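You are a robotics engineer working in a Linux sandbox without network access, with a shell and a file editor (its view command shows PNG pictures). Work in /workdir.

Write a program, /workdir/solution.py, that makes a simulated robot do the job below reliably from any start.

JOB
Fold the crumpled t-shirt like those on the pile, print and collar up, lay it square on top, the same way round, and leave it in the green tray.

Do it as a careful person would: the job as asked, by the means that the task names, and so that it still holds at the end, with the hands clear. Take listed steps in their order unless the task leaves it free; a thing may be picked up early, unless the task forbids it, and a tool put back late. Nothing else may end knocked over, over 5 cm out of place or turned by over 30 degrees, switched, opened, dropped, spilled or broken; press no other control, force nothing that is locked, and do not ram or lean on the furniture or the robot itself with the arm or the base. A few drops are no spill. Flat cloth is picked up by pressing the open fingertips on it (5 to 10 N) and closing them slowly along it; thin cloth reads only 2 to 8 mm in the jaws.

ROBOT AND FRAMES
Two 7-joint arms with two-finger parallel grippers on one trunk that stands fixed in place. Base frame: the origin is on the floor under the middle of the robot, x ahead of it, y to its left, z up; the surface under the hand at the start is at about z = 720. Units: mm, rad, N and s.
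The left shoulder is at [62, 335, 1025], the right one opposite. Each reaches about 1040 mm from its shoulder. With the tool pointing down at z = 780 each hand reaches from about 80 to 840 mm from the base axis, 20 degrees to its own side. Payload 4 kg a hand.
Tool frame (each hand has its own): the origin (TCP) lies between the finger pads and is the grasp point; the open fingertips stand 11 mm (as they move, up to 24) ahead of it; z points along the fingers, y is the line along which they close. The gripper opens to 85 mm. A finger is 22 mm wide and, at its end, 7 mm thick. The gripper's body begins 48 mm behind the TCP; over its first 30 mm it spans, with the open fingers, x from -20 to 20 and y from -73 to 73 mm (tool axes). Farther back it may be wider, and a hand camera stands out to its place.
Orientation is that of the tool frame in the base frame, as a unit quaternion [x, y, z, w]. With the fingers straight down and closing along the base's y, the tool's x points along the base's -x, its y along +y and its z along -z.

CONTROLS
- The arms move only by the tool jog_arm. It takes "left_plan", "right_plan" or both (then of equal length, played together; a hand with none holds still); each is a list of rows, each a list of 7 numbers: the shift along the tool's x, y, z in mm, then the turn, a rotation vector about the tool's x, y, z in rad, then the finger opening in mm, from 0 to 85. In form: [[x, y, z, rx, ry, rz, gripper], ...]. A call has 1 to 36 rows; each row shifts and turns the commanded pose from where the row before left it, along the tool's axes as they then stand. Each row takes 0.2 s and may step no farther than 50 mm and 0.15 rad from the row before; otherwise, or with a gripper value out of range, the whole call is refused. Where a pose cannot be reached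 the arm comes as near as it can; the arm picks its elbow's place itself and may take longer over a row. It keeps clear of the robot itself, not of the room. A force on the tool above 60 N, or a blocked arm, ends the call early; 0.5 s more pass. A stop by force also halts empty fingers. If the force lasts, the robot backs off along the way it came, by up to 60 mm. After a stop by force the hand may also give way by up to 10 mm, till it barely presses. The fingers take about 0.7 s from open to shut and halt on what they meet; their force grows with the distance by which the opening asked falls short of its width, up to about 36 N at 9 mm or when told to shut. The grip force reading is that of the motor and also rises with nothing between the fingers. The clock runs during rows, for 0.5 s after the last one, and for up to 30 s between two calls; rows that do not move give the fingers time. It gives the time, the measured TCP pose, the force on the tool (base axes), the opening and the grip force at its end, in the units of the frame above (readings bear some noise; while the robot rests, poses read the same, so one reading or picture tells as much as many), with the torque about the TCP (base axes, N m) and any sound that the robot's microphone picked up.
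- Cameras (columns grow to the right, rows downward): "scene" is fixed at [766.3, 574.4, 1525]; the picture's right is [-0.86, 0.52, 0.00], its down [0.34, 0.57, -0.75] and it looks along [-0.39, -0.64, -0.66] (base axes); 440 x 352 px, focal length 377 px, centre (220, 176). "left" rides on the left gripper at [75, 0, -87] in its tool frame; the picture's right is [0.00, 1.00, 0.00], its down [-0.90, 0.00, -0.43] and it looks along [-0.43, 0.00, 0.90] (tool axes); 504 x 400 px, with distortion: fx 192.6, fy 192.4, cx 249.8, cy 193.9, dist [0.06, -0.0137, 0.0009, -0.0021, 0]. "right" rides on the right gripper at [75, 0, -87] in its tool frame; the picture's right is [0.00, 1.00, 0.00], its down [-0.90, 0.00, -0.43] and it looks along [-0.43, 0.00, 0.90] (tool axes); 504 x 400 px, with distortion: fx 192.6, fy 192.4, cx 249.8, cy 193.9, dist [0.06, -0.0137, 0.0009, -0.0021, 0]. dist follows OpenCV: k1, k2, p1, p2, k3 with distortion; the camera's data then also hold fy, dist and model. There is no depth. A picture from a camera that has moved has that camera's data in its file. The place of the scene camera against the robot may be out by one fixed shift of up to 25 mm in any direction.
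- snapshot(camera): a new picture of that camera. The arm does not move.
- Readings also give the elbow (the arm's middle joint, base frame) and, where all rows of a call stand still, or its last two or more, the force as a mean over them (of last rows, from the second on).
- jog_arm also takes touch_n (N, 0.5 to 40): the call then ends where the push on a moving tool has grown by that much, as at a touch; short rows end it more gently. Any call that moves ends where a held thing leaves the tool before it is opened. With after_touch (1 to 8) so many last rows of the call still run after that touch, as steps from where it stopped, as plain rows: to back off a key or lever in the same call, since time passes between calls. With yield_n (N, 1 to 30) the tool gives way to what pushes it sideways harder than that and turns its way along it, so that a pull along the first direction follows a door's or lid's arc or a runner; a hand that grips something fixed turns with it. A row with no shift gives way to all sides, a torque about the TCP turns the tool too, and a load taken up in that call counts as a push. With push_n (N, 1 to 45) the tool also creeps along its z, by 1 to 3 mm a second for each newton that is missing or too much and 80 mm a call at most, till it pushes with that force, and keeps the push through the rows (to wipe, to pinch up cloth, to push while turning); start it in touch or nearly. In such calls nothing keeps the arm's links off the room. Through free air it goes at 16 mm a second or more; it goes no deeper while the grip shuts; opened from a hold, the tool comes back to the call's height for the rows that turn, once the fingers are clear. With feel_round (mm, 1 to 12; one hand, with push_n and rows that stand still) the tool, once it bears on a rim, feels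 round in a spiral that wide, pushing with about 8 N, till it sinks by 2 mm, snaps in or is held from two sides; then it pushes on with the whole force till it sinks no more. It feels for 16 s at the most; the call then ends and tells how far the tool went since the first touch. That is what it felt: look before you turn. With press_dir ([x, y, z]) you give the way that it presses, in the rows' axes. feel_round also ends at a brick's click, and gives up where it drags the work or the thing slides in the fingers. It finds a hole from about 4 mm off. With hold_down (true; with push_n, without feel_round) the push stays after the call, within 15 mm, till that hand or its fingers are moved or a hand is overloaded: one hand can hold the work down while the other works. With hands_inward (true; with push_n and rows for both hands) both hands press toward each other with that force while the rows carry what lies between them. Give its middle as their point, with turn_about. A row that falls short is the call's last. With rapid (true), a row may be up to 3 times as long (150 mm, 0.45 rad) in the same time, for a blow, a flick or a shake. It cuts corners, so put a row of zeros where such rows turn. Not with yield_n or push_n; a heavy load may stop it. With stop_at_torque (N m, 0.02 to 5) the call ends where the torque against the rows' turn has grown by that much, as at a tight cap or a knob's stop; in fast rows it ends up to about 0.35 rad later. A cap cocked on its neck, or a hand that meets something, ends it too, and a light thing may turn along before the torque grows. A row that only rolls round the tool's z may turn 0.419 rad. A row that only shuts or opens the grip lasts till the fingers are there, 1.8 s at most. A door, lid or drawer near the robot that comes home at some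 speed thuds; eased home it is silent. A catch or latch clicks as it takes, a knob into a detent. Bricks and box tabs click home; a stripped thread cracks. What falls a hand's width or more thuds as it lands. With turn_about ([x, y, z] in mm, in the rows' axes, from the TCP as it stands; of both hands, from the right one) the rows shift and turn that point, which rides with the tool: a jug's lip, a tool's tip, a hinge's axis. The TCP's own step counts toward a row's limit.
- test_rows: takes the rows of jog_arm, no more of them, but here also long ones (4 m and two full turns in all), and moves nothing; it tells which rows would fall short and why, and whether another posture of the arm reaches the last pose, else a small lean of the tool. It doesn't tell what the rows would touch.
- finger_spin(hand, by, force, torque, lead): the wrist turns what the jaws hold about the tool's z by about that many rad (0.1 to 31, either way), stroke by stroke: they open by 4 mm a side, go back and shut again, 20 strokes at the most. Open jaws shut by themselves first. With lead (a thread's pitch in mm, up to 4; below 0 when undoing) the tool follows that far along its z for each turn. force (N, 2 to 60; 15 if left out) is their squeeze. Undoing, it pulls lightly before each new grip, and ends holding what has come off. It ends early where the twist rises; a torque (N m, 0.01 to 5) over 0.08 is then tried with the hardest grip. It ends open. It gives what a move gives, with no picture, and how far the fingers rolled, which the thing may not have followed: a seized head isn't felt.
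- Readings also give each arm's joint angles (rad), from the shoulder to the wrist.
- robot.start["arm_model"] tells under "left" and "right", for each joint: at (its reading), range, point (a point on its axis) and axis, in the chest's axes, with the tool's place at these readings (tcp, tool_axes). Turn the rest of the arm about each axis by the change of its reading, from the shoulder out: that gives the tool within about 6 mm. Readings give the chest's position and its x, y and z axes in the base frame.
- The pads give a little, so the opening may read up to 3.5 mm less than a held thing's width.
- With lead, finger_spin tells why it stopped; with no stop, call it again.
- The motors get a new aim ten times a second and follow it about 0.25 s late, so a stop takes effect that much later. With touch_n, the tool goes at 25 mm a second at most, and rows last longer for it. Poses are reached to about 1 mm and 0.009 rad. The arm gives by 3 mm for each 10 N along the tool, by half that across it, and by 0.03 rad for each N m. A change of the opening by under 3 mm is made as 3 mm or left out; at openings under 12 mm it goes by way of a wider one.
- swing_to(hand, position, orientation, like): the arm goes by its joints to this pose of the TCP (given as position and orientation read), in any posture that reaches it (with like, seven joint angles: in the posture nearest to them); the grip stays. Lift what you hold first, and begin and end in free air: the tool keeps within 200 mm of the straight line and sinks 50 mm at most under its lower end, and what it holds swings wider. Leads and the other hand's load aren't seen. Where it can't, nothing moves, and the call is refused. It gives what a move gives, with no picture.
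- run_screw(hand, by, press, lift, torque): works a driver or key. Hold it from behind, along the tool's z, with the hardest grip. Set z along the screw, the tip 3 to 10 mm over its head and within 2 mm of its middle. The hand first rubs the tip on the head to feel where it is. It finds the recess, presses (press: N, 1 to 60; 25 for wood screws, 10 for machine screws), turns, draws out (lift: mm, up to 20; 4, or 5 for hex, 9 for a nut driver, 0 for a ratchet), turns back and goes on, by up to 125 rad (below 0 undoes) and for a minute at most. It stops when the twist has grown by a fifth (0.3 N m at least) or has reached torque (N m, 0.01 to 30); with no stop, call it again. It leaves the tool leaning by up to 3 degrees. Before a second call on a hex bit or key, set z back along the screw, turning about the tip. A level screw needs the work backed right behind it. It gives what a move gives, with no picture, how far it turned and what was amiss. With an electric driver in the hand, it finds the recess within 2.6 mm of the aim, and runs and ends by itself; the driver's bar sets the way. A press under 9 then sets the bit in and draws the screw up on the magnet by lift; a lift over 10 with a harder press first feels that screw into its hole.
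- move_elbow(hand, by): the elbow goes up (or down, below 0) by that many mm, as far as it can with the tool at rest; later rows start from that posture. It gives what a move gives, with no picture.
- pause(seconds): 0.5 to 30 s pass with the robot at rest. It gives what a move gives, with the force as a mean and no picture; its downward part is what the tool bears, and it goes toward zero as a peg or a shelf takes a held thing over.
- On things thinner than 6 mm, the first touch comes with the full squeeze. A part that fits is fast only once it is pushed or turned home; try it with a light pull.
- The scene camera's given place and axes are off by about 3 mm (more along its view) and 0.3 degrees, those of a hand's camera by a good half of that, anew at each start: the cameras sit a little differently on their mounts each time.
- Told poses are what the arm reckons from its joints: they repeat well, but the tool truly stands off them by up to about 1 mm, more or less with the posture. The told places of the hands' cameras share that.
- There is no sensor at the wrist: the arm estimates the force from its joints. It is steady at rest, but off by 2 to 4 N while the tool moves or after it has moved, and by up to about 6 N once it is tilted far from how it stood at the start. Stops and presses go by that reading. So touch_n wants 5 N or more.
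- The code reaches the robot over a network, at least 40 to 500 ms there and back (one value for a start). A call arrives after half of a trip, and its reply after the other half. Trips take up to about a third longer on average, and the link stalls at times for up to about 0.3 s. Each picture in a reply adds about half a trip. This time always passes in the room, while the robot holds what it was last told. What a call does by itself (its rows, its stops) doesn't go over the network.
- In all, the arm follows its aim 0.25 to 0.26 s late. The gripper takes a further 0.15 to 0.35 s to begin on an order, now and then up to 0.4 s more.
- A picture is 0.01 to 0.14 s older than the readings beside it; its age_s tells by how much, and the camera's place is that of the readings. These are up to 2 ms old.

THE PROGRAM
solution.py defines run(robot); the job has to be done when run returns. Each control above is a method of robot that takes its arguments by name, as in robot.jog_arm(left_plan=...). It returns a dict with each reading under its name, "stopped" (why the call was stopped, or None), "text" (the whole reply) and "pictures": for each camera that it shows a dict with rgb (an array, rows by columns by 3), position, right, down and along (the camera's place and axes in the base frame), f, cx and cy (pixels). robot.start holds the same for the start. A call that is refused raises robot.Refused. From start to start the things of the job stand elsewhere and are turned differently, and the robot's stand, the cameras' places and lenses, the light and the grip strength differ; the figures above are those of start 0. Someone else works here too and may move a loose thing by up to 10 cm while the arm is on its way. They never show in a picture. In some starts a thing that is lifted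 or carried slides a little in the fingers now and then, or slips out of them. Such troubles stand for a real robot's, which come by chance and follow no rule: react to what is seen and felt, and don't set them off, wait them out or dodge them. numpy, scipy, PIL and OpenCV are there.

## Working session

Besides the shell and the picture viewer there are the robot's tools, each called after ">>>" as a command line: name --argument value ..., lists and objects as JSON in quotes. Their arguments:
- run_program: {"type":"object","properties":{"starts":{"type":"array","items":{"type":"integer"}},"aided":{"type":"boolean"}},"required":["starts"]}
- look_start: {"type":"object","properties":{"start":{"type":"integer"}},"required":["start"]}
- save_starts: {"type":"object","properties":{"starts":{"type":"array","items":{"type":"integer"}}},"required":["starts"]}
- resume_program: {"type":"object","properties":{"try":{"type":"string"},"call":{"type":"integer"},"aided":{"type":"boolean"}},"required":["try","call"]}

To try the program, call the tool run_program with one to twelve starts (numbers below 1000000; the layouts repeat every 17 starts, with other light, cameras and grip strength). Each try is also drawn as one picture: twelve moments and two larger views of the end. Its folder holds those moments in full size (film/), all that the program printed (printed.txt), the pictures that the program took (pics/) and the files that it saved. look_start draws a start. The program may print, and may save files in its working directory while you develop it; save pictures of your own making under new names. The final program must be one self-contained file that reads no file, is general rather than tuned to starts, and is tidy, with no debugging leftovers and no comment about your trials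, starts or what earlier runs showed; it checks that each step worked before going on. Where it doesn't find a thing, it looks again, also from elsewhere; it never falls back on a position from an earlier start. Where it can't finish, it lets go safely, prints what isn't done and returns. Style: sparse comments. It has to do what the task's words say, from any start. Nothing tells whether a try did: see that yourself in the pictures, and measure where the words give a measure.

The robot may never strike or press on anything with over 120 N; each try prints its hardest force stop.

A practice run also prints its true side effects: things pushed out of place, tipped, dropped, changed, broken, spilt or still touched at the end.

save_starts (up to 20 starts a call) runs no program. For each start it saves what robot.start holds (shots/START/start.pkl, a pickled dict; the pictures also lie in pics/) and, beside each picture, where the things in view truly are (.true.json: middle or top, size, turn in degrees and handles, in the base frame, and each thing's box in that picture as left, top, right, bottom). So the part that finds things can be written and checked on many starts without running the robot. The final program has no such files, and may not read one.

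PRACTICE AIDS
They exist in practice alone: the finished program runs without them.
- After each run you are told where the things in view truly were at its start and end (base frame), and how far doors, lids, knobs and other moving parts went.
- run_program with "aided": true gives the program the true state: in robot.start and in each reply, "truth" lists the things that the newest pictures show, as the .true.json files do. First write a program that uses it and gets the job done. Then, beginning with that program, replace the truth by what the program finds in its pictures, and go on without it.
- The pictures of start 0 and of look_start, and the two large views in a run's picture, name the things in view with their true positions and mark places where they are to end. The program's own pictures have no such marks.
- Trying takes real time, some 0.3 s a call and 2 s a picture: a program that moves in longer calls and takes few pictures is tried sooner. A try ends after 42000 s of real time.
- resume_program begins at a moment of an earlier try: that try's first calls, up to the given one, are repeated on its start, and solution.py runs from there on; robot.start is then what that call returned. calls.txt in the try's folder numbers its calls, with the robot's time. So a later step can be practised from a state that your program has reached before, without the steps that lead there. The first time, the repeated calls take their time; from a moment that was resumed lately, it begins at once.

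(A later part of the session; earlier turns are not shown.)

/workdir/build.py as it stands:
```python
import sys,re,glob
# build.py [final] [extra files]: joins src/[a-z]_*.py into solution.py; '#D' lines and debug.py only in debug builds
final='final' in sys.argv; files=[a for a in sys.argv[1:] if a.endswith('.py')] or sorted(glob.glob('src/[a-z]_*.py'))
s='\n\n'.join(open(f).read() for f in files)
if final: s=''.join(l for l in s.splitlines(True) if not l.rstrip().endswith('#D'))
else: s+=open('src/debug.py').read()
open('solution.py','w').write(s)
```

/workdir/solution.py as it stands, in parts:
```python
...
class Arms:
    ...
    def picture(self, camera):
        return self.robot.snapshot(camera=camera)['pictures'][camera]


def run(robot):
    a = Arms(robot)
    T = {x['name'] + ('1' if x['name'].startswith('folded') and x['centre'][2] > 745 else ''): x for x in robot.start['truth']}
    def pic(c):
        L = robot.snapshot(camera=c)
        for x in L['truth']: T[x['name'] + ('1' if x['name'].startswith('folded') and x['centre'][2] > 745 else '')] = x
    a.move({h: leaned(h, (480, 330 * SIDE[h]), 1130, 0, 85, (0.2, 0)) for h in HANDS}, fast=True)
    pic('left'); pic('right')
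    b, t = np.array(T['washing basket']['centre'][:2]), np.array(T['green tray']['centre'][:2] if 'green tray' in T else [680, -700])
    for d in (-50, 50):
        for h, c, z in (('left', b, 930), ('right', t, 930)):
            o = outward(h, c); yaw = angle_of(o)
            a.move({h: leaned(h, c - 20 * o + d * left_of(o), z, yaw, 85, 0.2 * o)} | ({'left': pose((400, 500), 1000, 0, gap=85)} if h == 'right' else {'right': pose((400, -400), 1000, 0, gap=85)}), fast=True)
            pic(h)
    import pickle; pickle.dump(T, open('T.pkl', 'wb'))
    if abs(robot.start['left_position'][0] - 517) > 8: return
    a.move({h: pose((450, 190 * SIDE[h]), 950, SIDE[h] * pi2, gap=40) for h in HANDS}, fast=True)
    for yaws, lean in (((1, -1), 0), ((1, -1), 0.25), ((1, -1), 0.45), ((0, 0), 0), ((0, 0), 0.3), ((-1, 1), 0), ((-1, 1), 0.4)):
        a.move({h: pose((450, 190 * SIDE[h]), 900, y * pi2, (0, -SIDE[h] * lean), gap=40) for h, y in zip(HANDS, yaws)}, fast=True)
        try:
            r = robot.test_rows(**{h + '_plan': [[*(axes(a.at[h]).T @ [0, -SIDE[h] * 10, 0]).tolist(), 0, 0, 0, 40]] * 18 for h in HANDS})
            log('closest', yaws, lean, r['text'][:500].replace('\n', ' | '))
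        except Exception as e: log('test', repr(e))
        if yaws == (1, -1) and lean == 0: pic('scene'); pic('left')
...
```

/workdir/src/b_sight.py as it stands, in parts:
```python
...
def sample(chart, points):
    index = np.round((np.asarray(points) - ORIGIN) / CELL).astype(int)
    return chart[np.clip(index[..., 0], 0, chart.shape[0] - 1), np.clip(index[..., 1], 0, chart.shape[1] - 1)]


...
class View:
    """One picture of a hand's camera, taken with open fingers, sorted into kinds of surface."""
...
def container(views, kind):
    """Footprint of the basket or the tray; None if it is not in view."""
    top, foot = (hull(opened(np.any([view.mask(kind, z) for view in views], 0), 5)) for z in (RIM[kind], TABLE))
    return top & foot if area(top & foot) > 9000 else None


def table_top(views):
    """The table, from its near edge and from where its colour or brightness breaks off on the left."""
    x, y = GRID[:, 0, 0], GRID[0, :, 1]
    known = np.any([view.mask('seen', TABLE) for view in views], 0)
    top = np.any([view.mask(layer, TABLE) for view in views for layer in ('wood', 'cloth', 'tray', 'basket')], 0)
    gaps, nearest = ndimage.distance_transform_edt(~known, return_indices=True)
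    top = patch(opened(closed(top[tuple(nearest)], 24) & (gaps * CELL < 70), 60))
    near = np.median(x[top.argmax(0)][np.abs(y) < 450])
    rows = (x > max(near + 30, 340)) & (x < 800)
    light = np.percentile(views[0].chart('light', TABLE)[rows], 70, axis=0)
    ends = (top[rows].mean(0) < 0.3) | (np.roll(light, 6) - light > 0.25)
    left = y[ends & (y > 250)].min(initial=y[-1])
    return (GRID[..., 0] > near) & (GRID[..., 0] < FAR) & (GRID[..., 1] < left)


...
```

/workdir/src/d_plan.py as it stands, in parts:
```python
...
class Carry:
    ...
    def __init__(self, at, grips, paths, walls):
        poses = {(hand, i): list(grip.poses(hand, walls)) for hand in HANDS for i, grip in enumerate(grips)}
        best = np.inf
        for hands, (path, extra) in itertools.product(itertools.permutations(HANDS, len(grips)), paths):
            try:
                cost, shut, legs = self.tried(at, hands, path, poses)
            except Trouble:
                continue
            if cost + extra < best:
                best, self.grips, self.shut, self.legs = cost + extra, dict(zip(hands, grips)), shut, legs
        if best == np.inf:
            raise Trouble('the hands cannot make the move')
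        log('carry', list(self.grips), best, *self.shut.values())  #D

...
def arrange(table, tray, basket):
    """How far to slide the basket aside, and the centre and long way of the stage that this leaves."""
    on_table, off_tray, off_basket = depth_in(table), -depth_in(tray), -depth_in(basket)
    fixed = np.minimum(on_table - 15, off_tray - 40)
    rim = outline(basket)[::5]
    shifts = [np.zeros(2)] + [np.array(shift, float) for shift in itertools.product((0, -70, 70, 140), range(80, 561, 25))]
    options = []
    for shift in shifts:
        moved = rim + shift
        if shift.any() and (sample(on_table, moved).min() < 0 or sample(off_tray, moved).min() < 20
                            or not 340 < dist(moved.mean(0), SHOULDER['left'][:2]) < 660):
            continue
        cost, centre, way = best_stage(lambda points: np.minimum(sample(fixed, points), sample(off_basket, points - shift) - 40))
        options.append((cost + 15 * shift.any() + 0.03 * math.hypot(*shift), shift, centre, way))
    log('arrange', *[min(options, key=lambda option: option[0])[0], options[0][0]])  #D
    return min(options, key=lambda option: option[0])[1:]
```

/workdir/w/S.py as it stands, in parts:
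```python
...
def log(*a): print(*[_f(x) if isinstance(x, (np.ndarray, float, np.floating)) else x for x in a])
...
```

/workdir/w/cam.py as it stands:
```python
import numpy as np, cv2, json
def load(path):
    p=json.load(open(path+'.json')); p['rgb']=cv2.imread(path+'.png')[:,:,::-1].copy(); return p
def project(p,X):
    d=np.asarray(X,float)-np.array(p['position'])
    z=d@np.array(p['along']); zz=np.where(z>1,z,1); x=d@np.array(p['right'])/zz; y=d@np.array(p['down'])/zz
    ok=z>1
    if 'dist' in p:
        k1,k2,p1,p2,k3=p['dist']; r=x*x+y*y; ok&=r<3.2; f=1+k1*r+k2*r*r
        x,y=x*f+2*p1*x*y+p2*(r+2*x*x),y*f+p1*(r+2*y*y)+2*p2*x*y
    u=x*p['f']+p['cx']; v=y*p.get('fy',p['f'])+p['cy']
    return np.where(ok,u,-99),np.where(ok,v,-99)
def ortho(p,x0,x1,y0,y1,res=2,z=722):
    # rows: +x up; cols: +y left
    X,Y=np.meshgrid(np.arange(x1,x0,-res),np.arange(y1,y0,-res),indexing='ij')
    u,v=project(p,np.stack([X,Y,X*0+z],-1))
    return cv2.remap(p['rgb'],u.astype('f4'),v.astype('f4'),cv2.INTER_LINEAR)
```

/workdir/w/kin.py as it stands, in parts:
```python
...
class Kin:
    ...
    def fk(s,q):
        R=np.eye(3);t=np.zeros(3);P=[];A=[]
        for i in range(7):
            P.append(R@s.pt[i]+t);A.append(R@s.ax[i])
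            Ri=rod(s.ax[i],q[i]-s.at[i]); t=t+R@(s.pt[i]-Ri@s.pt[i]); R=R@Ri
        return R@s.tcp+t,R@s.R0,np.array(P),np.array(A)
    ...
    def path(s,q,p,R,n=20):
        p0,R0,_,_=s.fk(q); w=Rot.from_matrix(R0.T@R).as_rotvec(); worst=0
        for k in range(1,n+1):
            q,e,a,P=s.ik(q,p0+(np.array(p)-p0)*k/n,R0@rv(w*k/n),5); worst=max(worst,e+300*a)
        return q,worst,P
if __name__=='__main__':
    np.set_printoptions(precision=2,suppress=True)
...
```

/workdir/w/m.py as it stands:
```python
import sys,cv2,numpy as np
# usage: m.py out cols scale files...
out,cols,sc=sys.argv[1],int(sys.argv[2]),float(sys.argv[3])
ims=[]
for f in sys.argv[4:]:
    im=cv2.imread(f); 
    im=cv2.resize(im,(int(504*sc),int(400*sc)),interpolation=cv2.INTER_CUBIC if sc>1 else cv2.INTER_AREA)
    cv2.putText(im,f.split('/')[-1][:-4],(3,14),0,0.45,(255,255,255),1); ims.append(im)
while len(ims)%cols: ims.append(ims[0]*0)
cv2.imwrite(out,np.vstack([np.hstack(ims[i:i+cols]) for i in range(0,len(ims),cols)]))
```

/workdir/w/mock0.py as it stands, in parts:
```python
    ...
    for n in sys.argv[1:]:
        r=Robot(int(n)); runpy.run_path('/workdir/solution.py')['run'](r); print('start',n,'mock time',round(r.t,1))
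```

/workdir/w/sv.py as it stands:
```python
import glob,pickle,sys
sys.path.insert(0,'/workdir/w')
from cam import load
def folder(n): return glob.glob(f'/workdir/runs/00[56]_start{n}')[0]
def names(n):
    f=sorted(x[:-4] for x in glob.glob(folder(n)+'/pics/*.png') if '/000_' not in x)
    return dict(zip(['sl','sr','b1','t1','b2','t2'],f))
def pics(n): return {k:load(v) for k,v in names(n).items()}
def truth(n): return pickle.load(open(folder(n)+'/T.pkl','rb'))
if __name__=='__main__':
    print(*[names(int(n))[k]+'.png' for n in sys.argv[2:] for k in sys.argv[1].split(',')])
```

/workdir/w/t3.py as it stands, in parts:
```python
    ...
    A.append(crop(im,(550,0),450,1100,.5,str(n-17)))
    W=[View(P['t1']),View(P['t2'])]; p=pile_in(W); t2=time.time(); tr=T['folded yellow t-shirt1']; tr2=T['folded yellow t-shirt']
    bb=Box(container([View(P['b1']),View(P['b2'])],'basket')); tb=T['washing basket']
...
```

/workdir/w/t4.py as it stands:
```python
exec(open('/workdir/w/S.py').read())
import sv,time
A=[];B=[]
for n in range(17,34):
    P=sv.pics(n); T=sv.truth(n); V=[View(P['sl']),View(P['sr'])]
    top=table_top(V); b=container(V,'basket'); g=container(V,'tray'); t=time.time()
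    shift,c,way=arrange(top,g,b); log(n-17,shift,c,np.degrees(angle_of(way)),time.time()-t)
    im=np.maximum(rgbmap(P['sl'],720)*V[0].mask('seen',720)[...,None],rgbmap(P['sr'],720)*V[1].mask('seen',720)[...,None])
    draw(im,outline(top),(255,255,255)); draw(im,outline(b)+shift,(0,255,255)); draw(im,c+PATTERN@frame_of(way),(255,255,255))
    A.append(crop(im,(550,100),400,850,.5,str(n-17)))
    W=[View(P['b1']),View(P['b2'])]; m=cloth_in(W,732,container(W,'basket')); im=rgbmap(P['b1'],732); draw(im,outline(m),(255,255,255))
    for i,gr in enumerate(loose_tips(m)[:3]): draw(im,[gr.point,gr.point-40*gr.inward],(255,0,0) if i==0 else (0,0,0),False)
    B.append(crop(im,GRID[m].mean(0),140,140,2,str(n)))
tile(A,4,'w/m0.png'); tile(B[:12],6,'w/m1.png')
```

```bash
cd /workdir && cat > w/mock.py <<'E'
# rough cloth + render mock: python3 w/mock.py LAYOUT...   (log and pictures in /tmp/mock/LAYOUT)
import sys,os,pickle,runpy,shutil,time,traceback; sys.path.insert(0,'/workdir/w')
import cv2, mock0, sv
from kin import *
from cam import project
from scipy.spatial import Delaunay
import scipy.sparse as sp
HALF=np.array([(-198,138),(30,138),(24,178),(74,222),(172,119),(197,48),(185,0)],float); PAT=np.vstack([HALF*[1,-1],HALF[-2::-1]])
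NEAR={0:190,1:190,2:200,3:190,4:190,5:240,6:290,7:300,8:245,9:290,10:290,11:190,12:190,13:390,14:190,15:290,16:250}
def rot(a): return np.array([[np.cos(a),np.sin(a)],[-np.sin(a),np.cos(a)]])
def rect(c,s,a): return c+np.array([[1,1],[1,-1],[-1,-1],[-1,1]])*np.array(s)/2@rot(a)
class Robot(mock0.Robot):
    def __init__(s,n):
        super().__init__(n); T=sv.truth(n+17); s.n=n; s.k=0; g=lambda k:[np.array(T[k]['centre'][:2]),T[k]['size'][:2],np.radians(T[k]['yaw'])]
        s.B,s.G,s.P=g('washing basket'),g('green tray'),g('folded yellow t-shirt1'); s.B0=(s.B[0].copy(),s.B[2]); s.left=s.B[0][1]+(480 if n not in (2,) else 560)
        pts=[a+(b-a)*t for a,b in zip(PAT,np.roll(PAT,-1,0)) for t in np.arange(0,1,1/np.ceil(np.linalg.norm(b-a)/20))]
        ins=lambda p:cv2.pointPolygonTest(PAT.astype('f4'),(float(p[0]),float(p[1])),True)
        pts+=[p for p in [(x+10*(j%2),y) for j,y in enumerate(np.arange(-216,220,18)) for x in np.arange(-200,200,20)] if ins(p)>11]
        s.U=np.array(pts,float); s.T=np.array([t for t in Delaunay(s.U).simplices if ins(s.U[t].mean(0))>1]); N=len(s.U)
        D=np.linalg.norm(s.U[:,None]-s.U,axis=2); s.D=D; i,j=np.nonzero(np.triu((D>0)&(D<43))); s.i,s.j,s.L=i,j,D[i,j]; s.kk=np.where(s.L<27,1,.012)
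        s.M=sp.csr_matrix((np.r_[np.ones(len(i)),-np.ones(len(i))],(np.r_[i,j],np.r_[np.arange(len(i)),np.arange(len(i))])),shape=(N,len(i)))
        s.X=np.c_[s.B[0]+(s.U*[.33,.42])@rot(s.B[2]),724+np.random.rand(N)*20]; s.V=s.X*0; s.land=np.zeros(N); s.held={}; s.bh=None; s.clock=0; s.cmd={'left':85,'right':85}
    def tip(s,h): p,R,_,_=s.K[h].fk(s.q[h]); return p+24*R[:,2],R
    def floor(s,X): return np.where((np.abs((X[:,:2]-s.P[0])@rot(s.P[2]).T)<[135,160]).all(1),765,721.)
    def step(s,goal,n=10):
        start={h:s.X[s.held[h]].copy() for h in s.held}
        for k in range(n):
            s.clock+=1; X0=s.X; X=X0+s.V*.8; X[:,2]-=1.6; F=s.floor(X0)
            for it in range(14):
                d=X[s.j]-X[s.i]; l=np.linalg.norm(d,axis=1)+1e-6; X=X+.42*(s.M@(d*((l-s.L)/l*np.where(l>s.L,np.maximum(s.kk,.25),s.kk))[:,None]))
                for h,I in s.held.items():
                    a=start[h]+(goal[h]-start[h])*(k+1)/n; X[I]=a
                    v=X-a[0]; r=np.linalg.norm(v,axis=1)+1e-6; X-=v*(np.clip(r-s.D[I[0]]*1.02,0,None)/r)[:,None]
                on=X[:,2]<F; X[on,2]=F[on]; m=(X-X0)[on,:2]; r=np.linalg.norm(m,axis=1,keepdims=True)+1e-9; X[on,:2]-=m*np.minimum(1,.12/r)
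            s.land[X[:,2]>F+8]=s.clock; s.V=X-X0; s.X=X
    def jog_arm(s,left_plan=None,right_plan=None,rapid=False,**kw):
        P={h:p for h,p in (('left',left_plan),('right',right_plan)) if p}; n=len(left_plan or right_plan); assert all(len(p)==n<=36 for p in P.values()); t=s.t
        for k in range(n):
            mock0.Robot.jog_arm(s,**{h+'_plan':[p[k]] for h,p in P.items()},rapid=rapid)
            for h,p in P.items():
                tip,R=s.tip(h); g=p[k][6]
                if g==0 and s.cmd[h]>0:
                    loc=np.abs((tip[:2]-s.B[0])@rot(s.B[2]).T)-np.array(s.B[1])/2
                    if abs(loc.max())<10 and tip[2]<760: s.bh=((s.B[0]-tip[:2])@rot(np.arctan2(R[1,1],R[0,1])).T,s.B[2]-np.arctan2(R[1,1],R[0,1]))
                    else:
                        r=np.linalg.norm(s.X[:,:2]-tip[:2],axis=1); I=np.argsort(r)[:max(2,(r<15).sum())]
                        if r.min()<18: s.held[h]=I; s.off=getattr(s,'off',{}); s.off[h]=(s.X[I]-tip)*[1,1,0]@R
                if g>0:
                    if h in s.held: del s.held[h]; s.settle=8
                    if h=='left': s.bh=None
                s.cmd[h]=g
                if h=='left' and s.bh:
                    a=np.arctan2(R[1,1],R[0,1]); c=tip[:2]+s.bh[0]@rot(a)
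                    if np.linalg.norm(s.X[:,:2].mean(0)-s.B[0])<80: s.X[:,:2]+=c-s.B[0]
                    s.B[0],s.B[2]=c,a+s.bh[1]
            if s.held or getattr(s,'settle',0)>0:
                s.settle=getattr(s,'settle',0)-1; s.step({h:s.tip(h)[0]+s.off[h]@s.tip(h)[1].T for h in s.held})
            gp=min(np.linalg.norm(a-b) for a in s.chain('left') for b in s.chain('right'))
            if gp<105: print('MOCK arms close',round(gp),'t',round(t))
        s.t=t+.2*n+.7; return s.reply()
    def chain(s,h):
        p,R,P,_=s.K[h].fk(s.q[h]); J=[P[1],P[3],P[5],p-110*R[:,2]]; return [a+(b-a)*t for a,b in zip(J,J[1:]) for t in np.linspace(0,1,6)]
    def reply(s):
        L=super().reply()
        for h in s.K: L[h+'_width']=s.cmd[h] or (3 if h in s.held or s.bh else 0)
        return L
    def snapshot(s,camera):
        s.t+=.3; s.k+=1
        if camera=='scene': return {'pictures':{'scene':None}}
        p,R,_,_=s.K[camera].fk(s.q[camera]); c=dict(s.start['pictures'][camera]); c.update(position=p+R@[75,0,-87],right=R[:,1],down=R@[-.902,0,-.431],along=R@[-.431,0,.902]); im=np.zeros((400,504,3),'u1'); im[:]=(150,75,65)
        def poly(Q,z,col,sub=1):
            Q=np.asarray(Q,float)
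            if sub>1: Q=np.array([a+(b-a)*t for a,b in zip(Q,np.roll(Q,-1,0)) for t in np.arange(sub)/sub])
            u,v=project(c,Q if z is None else np.c_[Q,np.full(len(Q),z)])
            if (u!=-99).all(): cv2.fillPoly(im,[(np.c_[u,v]*16).astype('i4')],col,cv2.LINE_8,4)
        for x in range(NEAR[s.n],1200,100):
            for y in np.arange(s.left,-1300,-100): poly(rect(np.array([x+50,y-50]),(101,101),0),720,(170,113,68))
        for o,col,top in ((s.B,(60,110,190),765),(s.G,(50,115,55),780)):
            for z in np.linspace(720,top,8): poly(rect(*o),z,col,6)
        pr=lambda c_,sz,col:poly(rect(s.P[0]+np.array(c_)@rot(s.P[2]),sz,s.P[2]),764,col,3)
        pr((0,0),(172,188),(205,172,65)); pr((0,10),(48,14),(80,80,120)); pr((0,-45),(50,8),(165,145,85)); pr((0,-65),(70,8),(165,145,85))
        X,T=s.X,s.T; nz=np.cross(X[T[:,1]]-X[T[:,0]],X[T[:,2]]-X[T[:,0]])[:,2]
        for k in np.argsort(s.land[T].mean(1)):
            a,b=s.U[T[k]].mean(0); col=(205,172,65)
            if nz[k]>0 and abs(b)<24 and 96<a<116: col=(80,80,120)
            if nz[k]>0 and abs(b)<34 and 25<a<60: col=(175,150,80)
            poly(X[T[k]]+[0,0,2],None,col)
        F=np.array([(0,400),(0,335),(50,288),(110,275),(172,222),(182,250),(155,305),(165,350),(200,325),(250,325),(250,400)]); cv2.fillPoly(im,[F],(20,15,15)); cv2.fillPoly(im,[F*[-1,1]+[498,0]],(20,15,15))
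        c['rgb']=im; cv2.imwrite('%03d_%s.png'%(s.k,camera),im[:,:,::-1]); return {'stopped':None,'text':'','pictures':{camera:c}}
if __name__=='__main__':
    for n in sys.argv[1:]:
        d='/tmp/mock/'+n; shutil.rmtree(d,True); os.makedirs(d); os.chdir(d); np.random.seed(int(n)); r=Robot(int(n)); t=time.time()
        try: runpy.run_path('/workdir/solution.py')['run'](r)
        except Exception: traceback.print_exc()
        loc=(r.X[:,:2]-r.P[0])@rot(r.P[2]).T
        print('layout',n,'sim',round(r.t),'real',round(time.time()-t),'cloth in pile frame',loc.min(0).round(),loc.max(0).round(),'basket off',(r.B[0]-r.B0[0]).round(),flush=True)
E
python3 build.py && (python3 w/mock.py 4 > /tmp/m4.txt 2>&1 & python3 w/mock.py 0; wait; cat /tmp/m4.txt); grep -v '^ \. ' /tmp/mock/4/log.txt | cut -c1-200
```

```text
Not done: the shirt does not come to lie flat
layout 0 sim 53 real 6 cloth in pile frame [nan nan] [nan nan] basket off [ 70. 205.]
numpy/linalg/_linalg.py:2828: RuntimeWarning: overflow encountered in multiply
  s = (x.conj() * x).real
numpy/linalg/_linalg.py:2829: RuntimeWarning: overflow encountered in reduce
  return sqrt(add.reduce(s, axis=axis, keepdims=keepdims))
/workdir/w/mock.py:30: RuntimeWarning: invalid value encountered in divide
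  d=X[s.j]-X[s.i]; l=np.linalg.norm(d,axis=1)+1e-6; X=X+.42*(s.M@(d*((l-s.L)/l*np.where(l>s.L,np.maximum(s.kk,.25),s.kk))[:,None]))
Not done: the shirt does not come to lie flat
layout 4 sim 48 real 5 cloth in pile frame [nan nan] [nan nan] basket off [0. 0.]
VARIANT {'end': -1, 'half': 0}
pile 679 -384 1.87 189 174 764
arrange 409 409
stage 0.00 0.00 424 -24 -1.92
carry ['left'] 0.74 364 350 724 -1.41 0.00 0.00 0.00 400 -400 1080 0.00 0.00 0.00 85
pinched 3 0
carried 3
TROUBLE the shirt is not on the table
TROUBLE the shirt is not on the table
TROUBLE the shirt is not on the table
TROUBLE the shirt is not on the table
TROUBLE the shirt is not on the table
TROUBLE the shirt is not on the table
TROUBLE the shirt is not on the table
numpy/linalg/_linalg.py:2828: RuntimeWarning: overflow encountered in multiply
  s = (x.conj() * x).real
/workdir/w/mock.py:30: RuntimeWarning: invalid value encountered in divide
  d=X[s.j]-X[s.i]; l=np.linalg.norm(d,axis=1)+1e-6; X=X+.42*(s.M@(d*((l-s.L)/l*np.where(l>s.L,np.maximum(s.kk,.25),s.kk))[:,None]))
numpy/linalg/_linalg.py:2829: RuntimeWarning: overflow encountered in reduce
  return sqrt(add.reduce(s, axis=axis, keepdims=keepdims))
```

```bash
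cd /workdir && sed -i 's/X=X+.42\*(s.M/X=X+.25*(s.M/; s/for it in range(14)/for it in range(20)/; s/np.minimum(1,.12\/r)/np.minimum(1,.08\/r)/' w/mock.py && cat > w/t5.py <<'E'
exec(open('/workdir/w/S.py').read())
import sv
for n in range(17,34):
    P=sv.pics(n); V=[View(P['sl']),View(P['sr'])]; top=table_top(V); b=container(V,'basket'); e=GRID[top]; log(n-17,'near',e[:,0].min(),'left',e[:,1].max(),'basket',GRID[b].min(0),GRID[b].max(0), 'left-basket',e[:,1].max()-GRID[b].mean(0)[1])
E
python3 w/t5.py; python3 w/m.py w/m0.png 4 0.7 /tmp/mock/4/00[1-8]*.png
```

```text
0 near 198 left 700 basket 272 44 584 348 left-basket 502
1 near 198 left 890 basket 228 312 518 550 left-basket 459
2 near 200 left 400 basket 274 -242 588 64 left-basket 489
3 near 198 left 976 basket 268 444 534 658 left-basket 427
4 near 192 left 802 basket 280 206 590 494 left-basket 452
5 near 248 left 648 basket 298 70 592 344 left-basket 439
6 near 300 left 800 basket 358 242 676 534 left-basket 411
7 near 298 left 600 basket 418 -12 694 248 left-basket 482
8 near 250 left 748 basket 298 216 574 456 left-basket 412
9 near 300 left 598 basket 372 -2.00 692 322 left-basket 435
10 near 298 left 798 basket 354 234 652 502 left-basket 430
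11 near 194 left 976 basket 274 360 576 628 left-basket 482
12 near 196 left 598 basket 252 4.00 526 254 left-basket 467
13 near 398 left 288 basket 492 98 810 408 left-basket 33
14 near 196 left 796 basket 304 208 596 466 left-basket 459
15 near 300 left 600 basket 366 -32 680 274 left-basket 478
16 near 250 left 652 basket 362 84 634 322 left-basket 449
```

View /workdir/w/m0.png

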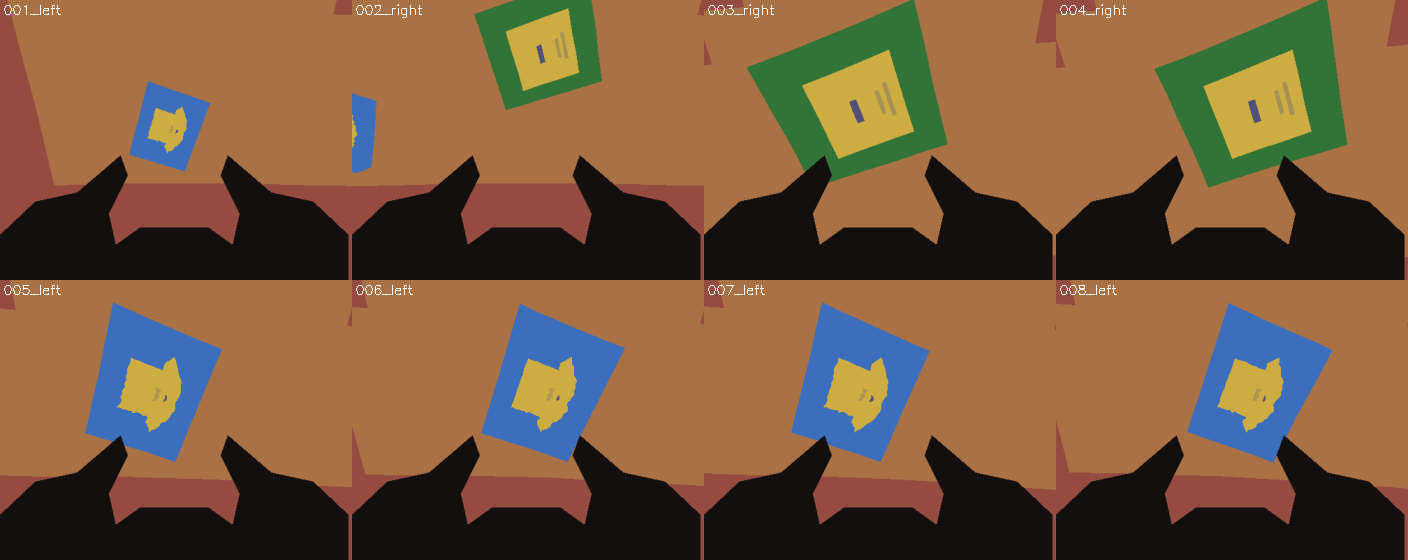

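```bash
cd /workdir && python3 - <<'E'
s=open('src/b_sight.py').read()
s=s.replace("def table_top(views):","def table_top(views, basket):").replace("left = y[ends & (y > 250)].min(initial=y[-1])","left = y[ends & (y > y[basket.any(0)].max() + 110)].min(initial=y[-1])")
open('src/b_sight.py','w').write(s)
s=open('src/e_job.py').read(); s=s.replace("table_top(views)","table_top(views, self.basket)"); open('src/e_job.py','w').write(s)
s=open('src/d_plan.py').read(); s=s.replace("sample(on_table, moved).min() < 0","sample(on_table, moved).min() < -15").replace("points - shift) - 40","points - shift) - 32"); open('src/d_plan.py','w').write(s)
for f in ('w/t4.py','w/t5.py'):
    s=open(f).read(); s=s.replace("table_top(V)","table_top(V,container(V,'basket'))"); open(f,'w').write(s)
s=open('w/mock.py').read()
s=s.replace("NEAR={0:190,1:190,2:200,3:190,4:190,5:240,6:290,7:300,8:245,9:290,10:290,11:190,12:190,13:390,14:190,15:290,16:250}","NEAR=[200,200,200,200,200,250,300,300,250,300,300,200,200,400,200,300,250]; LEFT=[700,900,400,1000,800,650,800,600,750,600,800,1000,600,700,800,600,650]").replace("s.left=s.B[0][1]+(480 if n not in (2,) else 560)","s.left=LEFT[n]")
open('w/mock.py','w').write(s)
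E
python3 w/t4.py | paste - -; python3 build.py && (python3 w/mock.py 4 > /tmp/m4.txt 2>&1 & python3 w/mock.py 0; wait; cat /tmp/m4.txt); grep -v '^ \. ' /tmp/mock/4/log.txt | cut -c1-200
```

```text
arrange 23 1306	0 0.00 230 460 0.00 90 0.48
arrange 115 970	1 70 255 448 288 -90 0.46
arrange 61 926	2 140 330 532 -168 -100 0.50
arrange 89 89	3 0.00 0.00 448 -264 90 0.47
arrange 22 417	4 0.00 105 472 36 90 0.44
arrange 24 694	5 0.00 130 508 -84 -100 0.36
arrange 52 364	6 0.00 105 556 60 90 0.41
arrange 145 1462	7 140 355 544 84 -110 0.62
arrange 69 1577	8 0.00 255 544 192 100 0.39
arrange 60 1469	9 140 280 556 36 90 0.46
arrange 72 1602	10 0.00 205 556 180 100 0.47
arrange 124 1154	11 0.00 230 448 312 -90 0.53
arrange 25 395	12 70 280 472 0.00 90 0.38
arrange 147 1531	13 0.00 230 652 60 90 0.27
arrange 25 960	14 0.00 180 496 108 100 0.51
arrange 56 132	15 0.00 255 556 -60 -90 0.53
arrange 29 1545	16 -70 255 520 60 100 0.54
MOCK arms close 105 t 109
MOCK arms close 102 t 109
MOCK arms close 97 t 109
MOCK arms close 87 t 109
MOCK arms close 84 t 109
MOCK arms close 86 t 109
MOCK arms close 93 t 109
MOCK arms close 100 t 109
MOCK arms close 103 t 117
MOCK arms close 99 t 117
MOCK arms close 103 t 121
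MOCK arms close 78 t 121
MOCK arms close 82 t 121
MOCK arms close 92 t 121
MOCK arms close 92 t 121
MOCK arms close 94 t 121
MOCK arms close 93 t 123
MOCK arms close 93 t 123
MOCK arms close 93 t 123
MOCK arms close 93 t 123
MOCK arms close 94 t 123
MOCK arms close 93 t 125
MOCK arms close 94 t 125
MOCK arms close 99 t 125
MOCK arms close 98 t 125
MOCK arms close 94 t 125
MOCK arms close 87 t 125
MOCK arms close 94 t 125
MOCK arms close 104 t 125
MOCK arms close 103 t 125
MOCK arms close 97 t 125
MOCK arms close 99 t 125
MOCK arms close 90 t 132
Not done: the shirt does not come to lie flat
layout 0 sim 134 real 21 cloth in pile frame [-53. 270.] [375. 691.] basket off [ 70. 205.]
Not done: the shirt does not come to lie flat
layout 4 sim 74 real 12 cloth in pile frame [-260.  240.] [110. 639.] basket off [  0. 105.]
VARIANT {'end': -1, 'half': 0}
pile 679 -384 1.87 189 174 764
arrange 22 418
stage 0.00 105 472 36 1.57
carry ['left'] 1.05 362 456 724 0.62 0.00 0.00 0.00 400 -400 1080 0.00 0.00 0.00 85
pinched 3 0
carried 3
SHIRT 0.39 394 18 1.51 worst 223 area 38932 bar None shoulders 144 hem 178 sleeves 210
HOLD None
carry ['right', 'left'] -0.02 459 196 720 0.23 0.00 0.00 0.00 461 -164 720 -0.07 0.00 0.00 0.00
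pinched 3 3 0 0
carried 3 3
SHIRT 0.59 581 30 -2.34 worst 213 area 68928 bar None shoulders 3.38 hem 199 sleeves 58
HOLD shoulders
carry ['right', 'left'] 0.66 394 -5.55 720 -1.15 0.00 0.00 0.00 554 -149 720 -0.39 0.00 0.00 0.00
pinched 3 3 0 0
carried 3 3
SHIRT 0.53 469 -32 -1.77 worst 77 area 88268 bar None shoulders 59 hem 3.84 sleeves 58
HOLD hem
TROUBLE the hands cannot make the move
SHIRT 0.53 469 -32 -1.77 worst 77 area 88268 bar None shoulders 59 hem 3.84 sleeves 58
HOLD hem
TROUBLE the hands cannot make the move
SHIRT 0.53 469 -32 -1.77 worst 77 area 88268 bar None shoulders 59 hem 3.84 sleeves 58
HOLD hem
TROUBLE the hands cannot make the move
SHIRT 0.53 469 -32 -1.77 worst 77 area 88268 bar None shoulders 59 hem 3.84 sleeves 58
HOLD hem
TROUBLE the hands cannot make the move
SHIRT 0.53 469 -32 -1.77 worst 77 area 88268 bar None shoulders 59 hem 3.84 sleeves 58
HOLD hem
TROUBLE the hands cannot make the moveTraceback (most recent call last):
  File "/workdir/solution.py", line 988, in run
    job.work()
    ~~~~~~~~^^
  File "/workdir/solution.py", line 963, in work
    shirt = self.unfold()
  File "/workdir/solution.py", line 928, in unfold
    raise Trouble('the shirt does not come to lie flat')
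<run_path>.Trouble: the shirt does not come to lie flat

During handling of the above exception, another exception occurred:

Traceback (most recent call last):
  File "/workdir/w/mock.py", line 93, in <module>
    try: runpy.run_path('/workdir/solution.py')['run'](r)
         ~~~~~~~~~~~~~~~~~~~~~~~~~~~~~~~~~~~~~~~~~~~~~^^^
  File "/workdir/solution.py", line 991, in run
    job.let_go()
    ~~~~~~~~~~^^
  File "/workdir/solution.py", line 831, in let_go
    arms.go((FAST, {hand: altered(p, gap=max(p[6], 30)) for hand, p in arms.at.items()}),
    ~~~~~~~^^^^^^^^^^^^^^^^^^^^^^^^^^^^^^^^^^^^^^^^^^^^^^^^^^^^^^^^^^^^^^^^^^^^^^^^^^^^^^
  File "/workdir/solution.py", line 183, in go
    self.play(route(self.at, legs), rapid=True)
              ~~~~~^^^^^^^^^^^^^^^
  File "/workdir/solution.py", line 150, in route
    rows += [settled(row) for row in between(start, goal, pace, 0.34)]
             ~~~~~~~^^^^^
  File "/workdir/solution.py", line 133, in settled
    raise Trouble('the arms would meet')
<run_path>.Trouble: the arms would meet
```

```bash
cd /workdir && python3 - <<'E'
s=open('src/d_plan.py').read()
s=s.replace('''            except Trouble:
                continue
            if cost''','''            except Trouble as why:  #D
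                log('   no', hands, path[-1][2], why)  #D
                continue  #D
            except Trouble:
                continue
            if cost''')
open('src/d_plan.py','w').write(s)
E
python3 build.py; python3 w/mock.py 4 2>&1 | tail -1;  cat /tmp/mock/4/log.txt | cut -c1-200 | sed -n '20,70p'; python3 w/m.py w/m0.png 4 0.7 /tmp/mock/4/0{09,10,11,12,13,14,15,16}*.png
```

```text
layout 4 sim 74 real 11 cloth in pile frame [-260.  240.] [110. 639.] basket off [  0. 105.]
 . t17.7 dt1.8 r0 n4 l[353 469 754 0.62 l0.00 e1 F0,0,0 w42.0 g0] r[400 -400 1080 0.00 l0.00 e0 F0,0,0 w85.0 g0] 
 . t18.6 dt0.9 r0 n1 l[353 469 721 0.62 l0.00 e1 F0,0,0 w42.0 g0] 
 . t20.1 dt1.5 r0 n4 l[362 456 724 0.62 l0.00 e1 F0,0,0 w3.0 g0] 
pinched 3 0
 . t27.4 dt7.3 r1 n33 l[472 -169 732 0.62 l0.00 e1 F0,0,0 w3.0 g0] r[400 -400 1080 0.00 l0.00 e0 F0,0,0 w85.0 g0] 
carried 3
 . t29.1 dt1.7 r0 n5 l[472 -204 842 0.62 l0.00 e0 F0,0,0 w40.0 g0] r[400 -400 1080 0.00 l0.00 e0 F0,0,0 w85.0 g0] 
 . t30.8 dt1.7 r0 n5 l[374 202 1120 0.05 l0.20 e0 F0,0,0 w85.0 g0] r[390 -138 1120 0.05 l0.20 e0 F0,0,0 w85.0 g0] 
SHIRT 0.39 394 18 1.51 worst 223 area 38932 bar None shoulders 144 hem 178 sleeves 210
HOLD None
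   no ('left', 'right') -0.00 the arms would cross
   no ('left', 'right') 3.14 the arms would cross
   no ('left', 'right') -3.15 the arms would cross
   no ('left', 'right') 3.14 the arms would cross
   no ('left', 'right') -3.15 the arms would cross
   no ('left', 'right') -0.00 the arms would cross
   no ('right', 'left') 3.14 the arms would cross
   no ('right', 'left') -3.15 the arms would cross
   no ('right', 'left') 3.14 the arms would cross
   no ('right', 'left') -3.15 the arms would cross
carry ['right', 'left'] -0.02 459 196 720 0.23 0.00 0.00 0.00 461 -164 720 -0.07 0.00 0.00 0.00
 . t33.5 dt2.7 r0 n7 l[454 216 720 0.23 l0.00 e1 F0,0,0 w42.0 g0] r[459 -185 720 -0.07 l0.00 e0 F0,0,0 w42.0 g0] 
 . t35.2 dt1.7 r0 n5 r[461 -164 720 -0.07 l0.00 e0 F0,0,0 w3.0 g0] l[459 196 720 0.23 l0.00 e1 F0,0,0 w3.0 g0] 
pinched 3 3 0 0
 . t40.9 dt5.7 r1 n25 l[612 223 732 0.23 l0.00 e1 F0,0,0 w3.0 g0] r[612 -151 732 -0.08 l0.00 e0 F0,0,0 w3.0 g0] 
carried 3 3
 . t42.6 dt1.7 r0 n5 l[647 223 842 0.23 l0.00 e1 F0,0,0 w40.0 g0] r[647 -151 842 -0.08 l0.00 e0 F0,0,0 w40.0 g0] 
 . t44.1 dt1.5 r0 n4 l[374 202 1120 0.05 l0.20 e0 F0,0,0 w85.0 g0] r[390 -138 1120 0.05 l0.20 e0 F0,0,0 w85.0 g0] 
SHIRT 0.59 581 30 -2.34 worst 213 area 68928 bar None shoulders 3.38 hem 199 sleeves 58
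HOLD shoulders
   no ('left', 'right') -2.41 the arms would cross
   no ('left', 'right') 0.73 the arms would cross
carry ['right', 'left'] 0.66 394 -5.55 720 -1.15 0.00 0.00 0.00 554 -149 720 -0.39 0.00 0.00 0.00
 . t47.0 dt2.9 r0 n8 l[375 -14 720 -1.15 l0.00 e1 F0,0,0 w42.0 g0] r[546 -169 720 -0.39 l0.00 e0 F0,0,0 w42.0 g0] 
 . t48.7 dt1.7 r0 n5 r[554 -149 720 -0.39 l0.00 e0 F0,0,0 w3.0 g0] l[394 -5.55 720 -1.15 l0.00 e1 F0,0,0 w3.0 g0] 
pinched 3 3 0 0
 . t56.0 dt7.3 r2 n33 l[362 -146 732 -0.42 l0.00 e1 F0,0,0 w3.0 g0] r[582 -147 732 0.34 l0.00 e0 F0,0,0 w3.0 g0] 
carried 3 3
 . t57.7 dt1.7 r0 n5 l[362 -181 842 -0.42 l0.00 e0 F0,0,0 w40.0 g0] r[582 -182 842 0.34 l0.00 e0 F0,0,0 w40.0 g0] 
 . t59.4 dt1.7 r0 n5 l[374 202 1120 0.05 l0.20 e0 F0,0,0 w85.0 g0] r[390 -138 1120 0.05 l0.20 e0 F0,0,0 w85.0 g0] 
SHIRT 0.53 469 -32 -1.77 worst 77 area 88268 bar None shoulders 59 hem 3.84 sleeves 58
HOLD hem
   no ('left', 'right') -2.91 the arms would cross
   no ('left', 'right') 3.37 the arms would meet
   no ('left', 'right') 0.23 the arms would meet
   no ('right', 'left') -2.91 the arms would meet
   no ('right', 'left') 3.37 the arms would cross
   no ('right', 'left') 0.23 the arms would meet
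TROUBLE the hands cannot make the move
 . t61.1 dt1.7 r0 n2 l[374 202 1120 0.05 l0.20 e0 F0,0,0 w85.0 g0] r[390 -138 1120 0.05 l0.20 e0 F0,0,0 w85.0 g0] 
 . t62.0 dt0.9 r0 n1 l[374 202 1120 0.05 l0.20 e0 F0,0,0 w85.0 g0] r[390 -138 1120 0.05 l0.20 e0 F0,0,0 w85.0 g0] 
```

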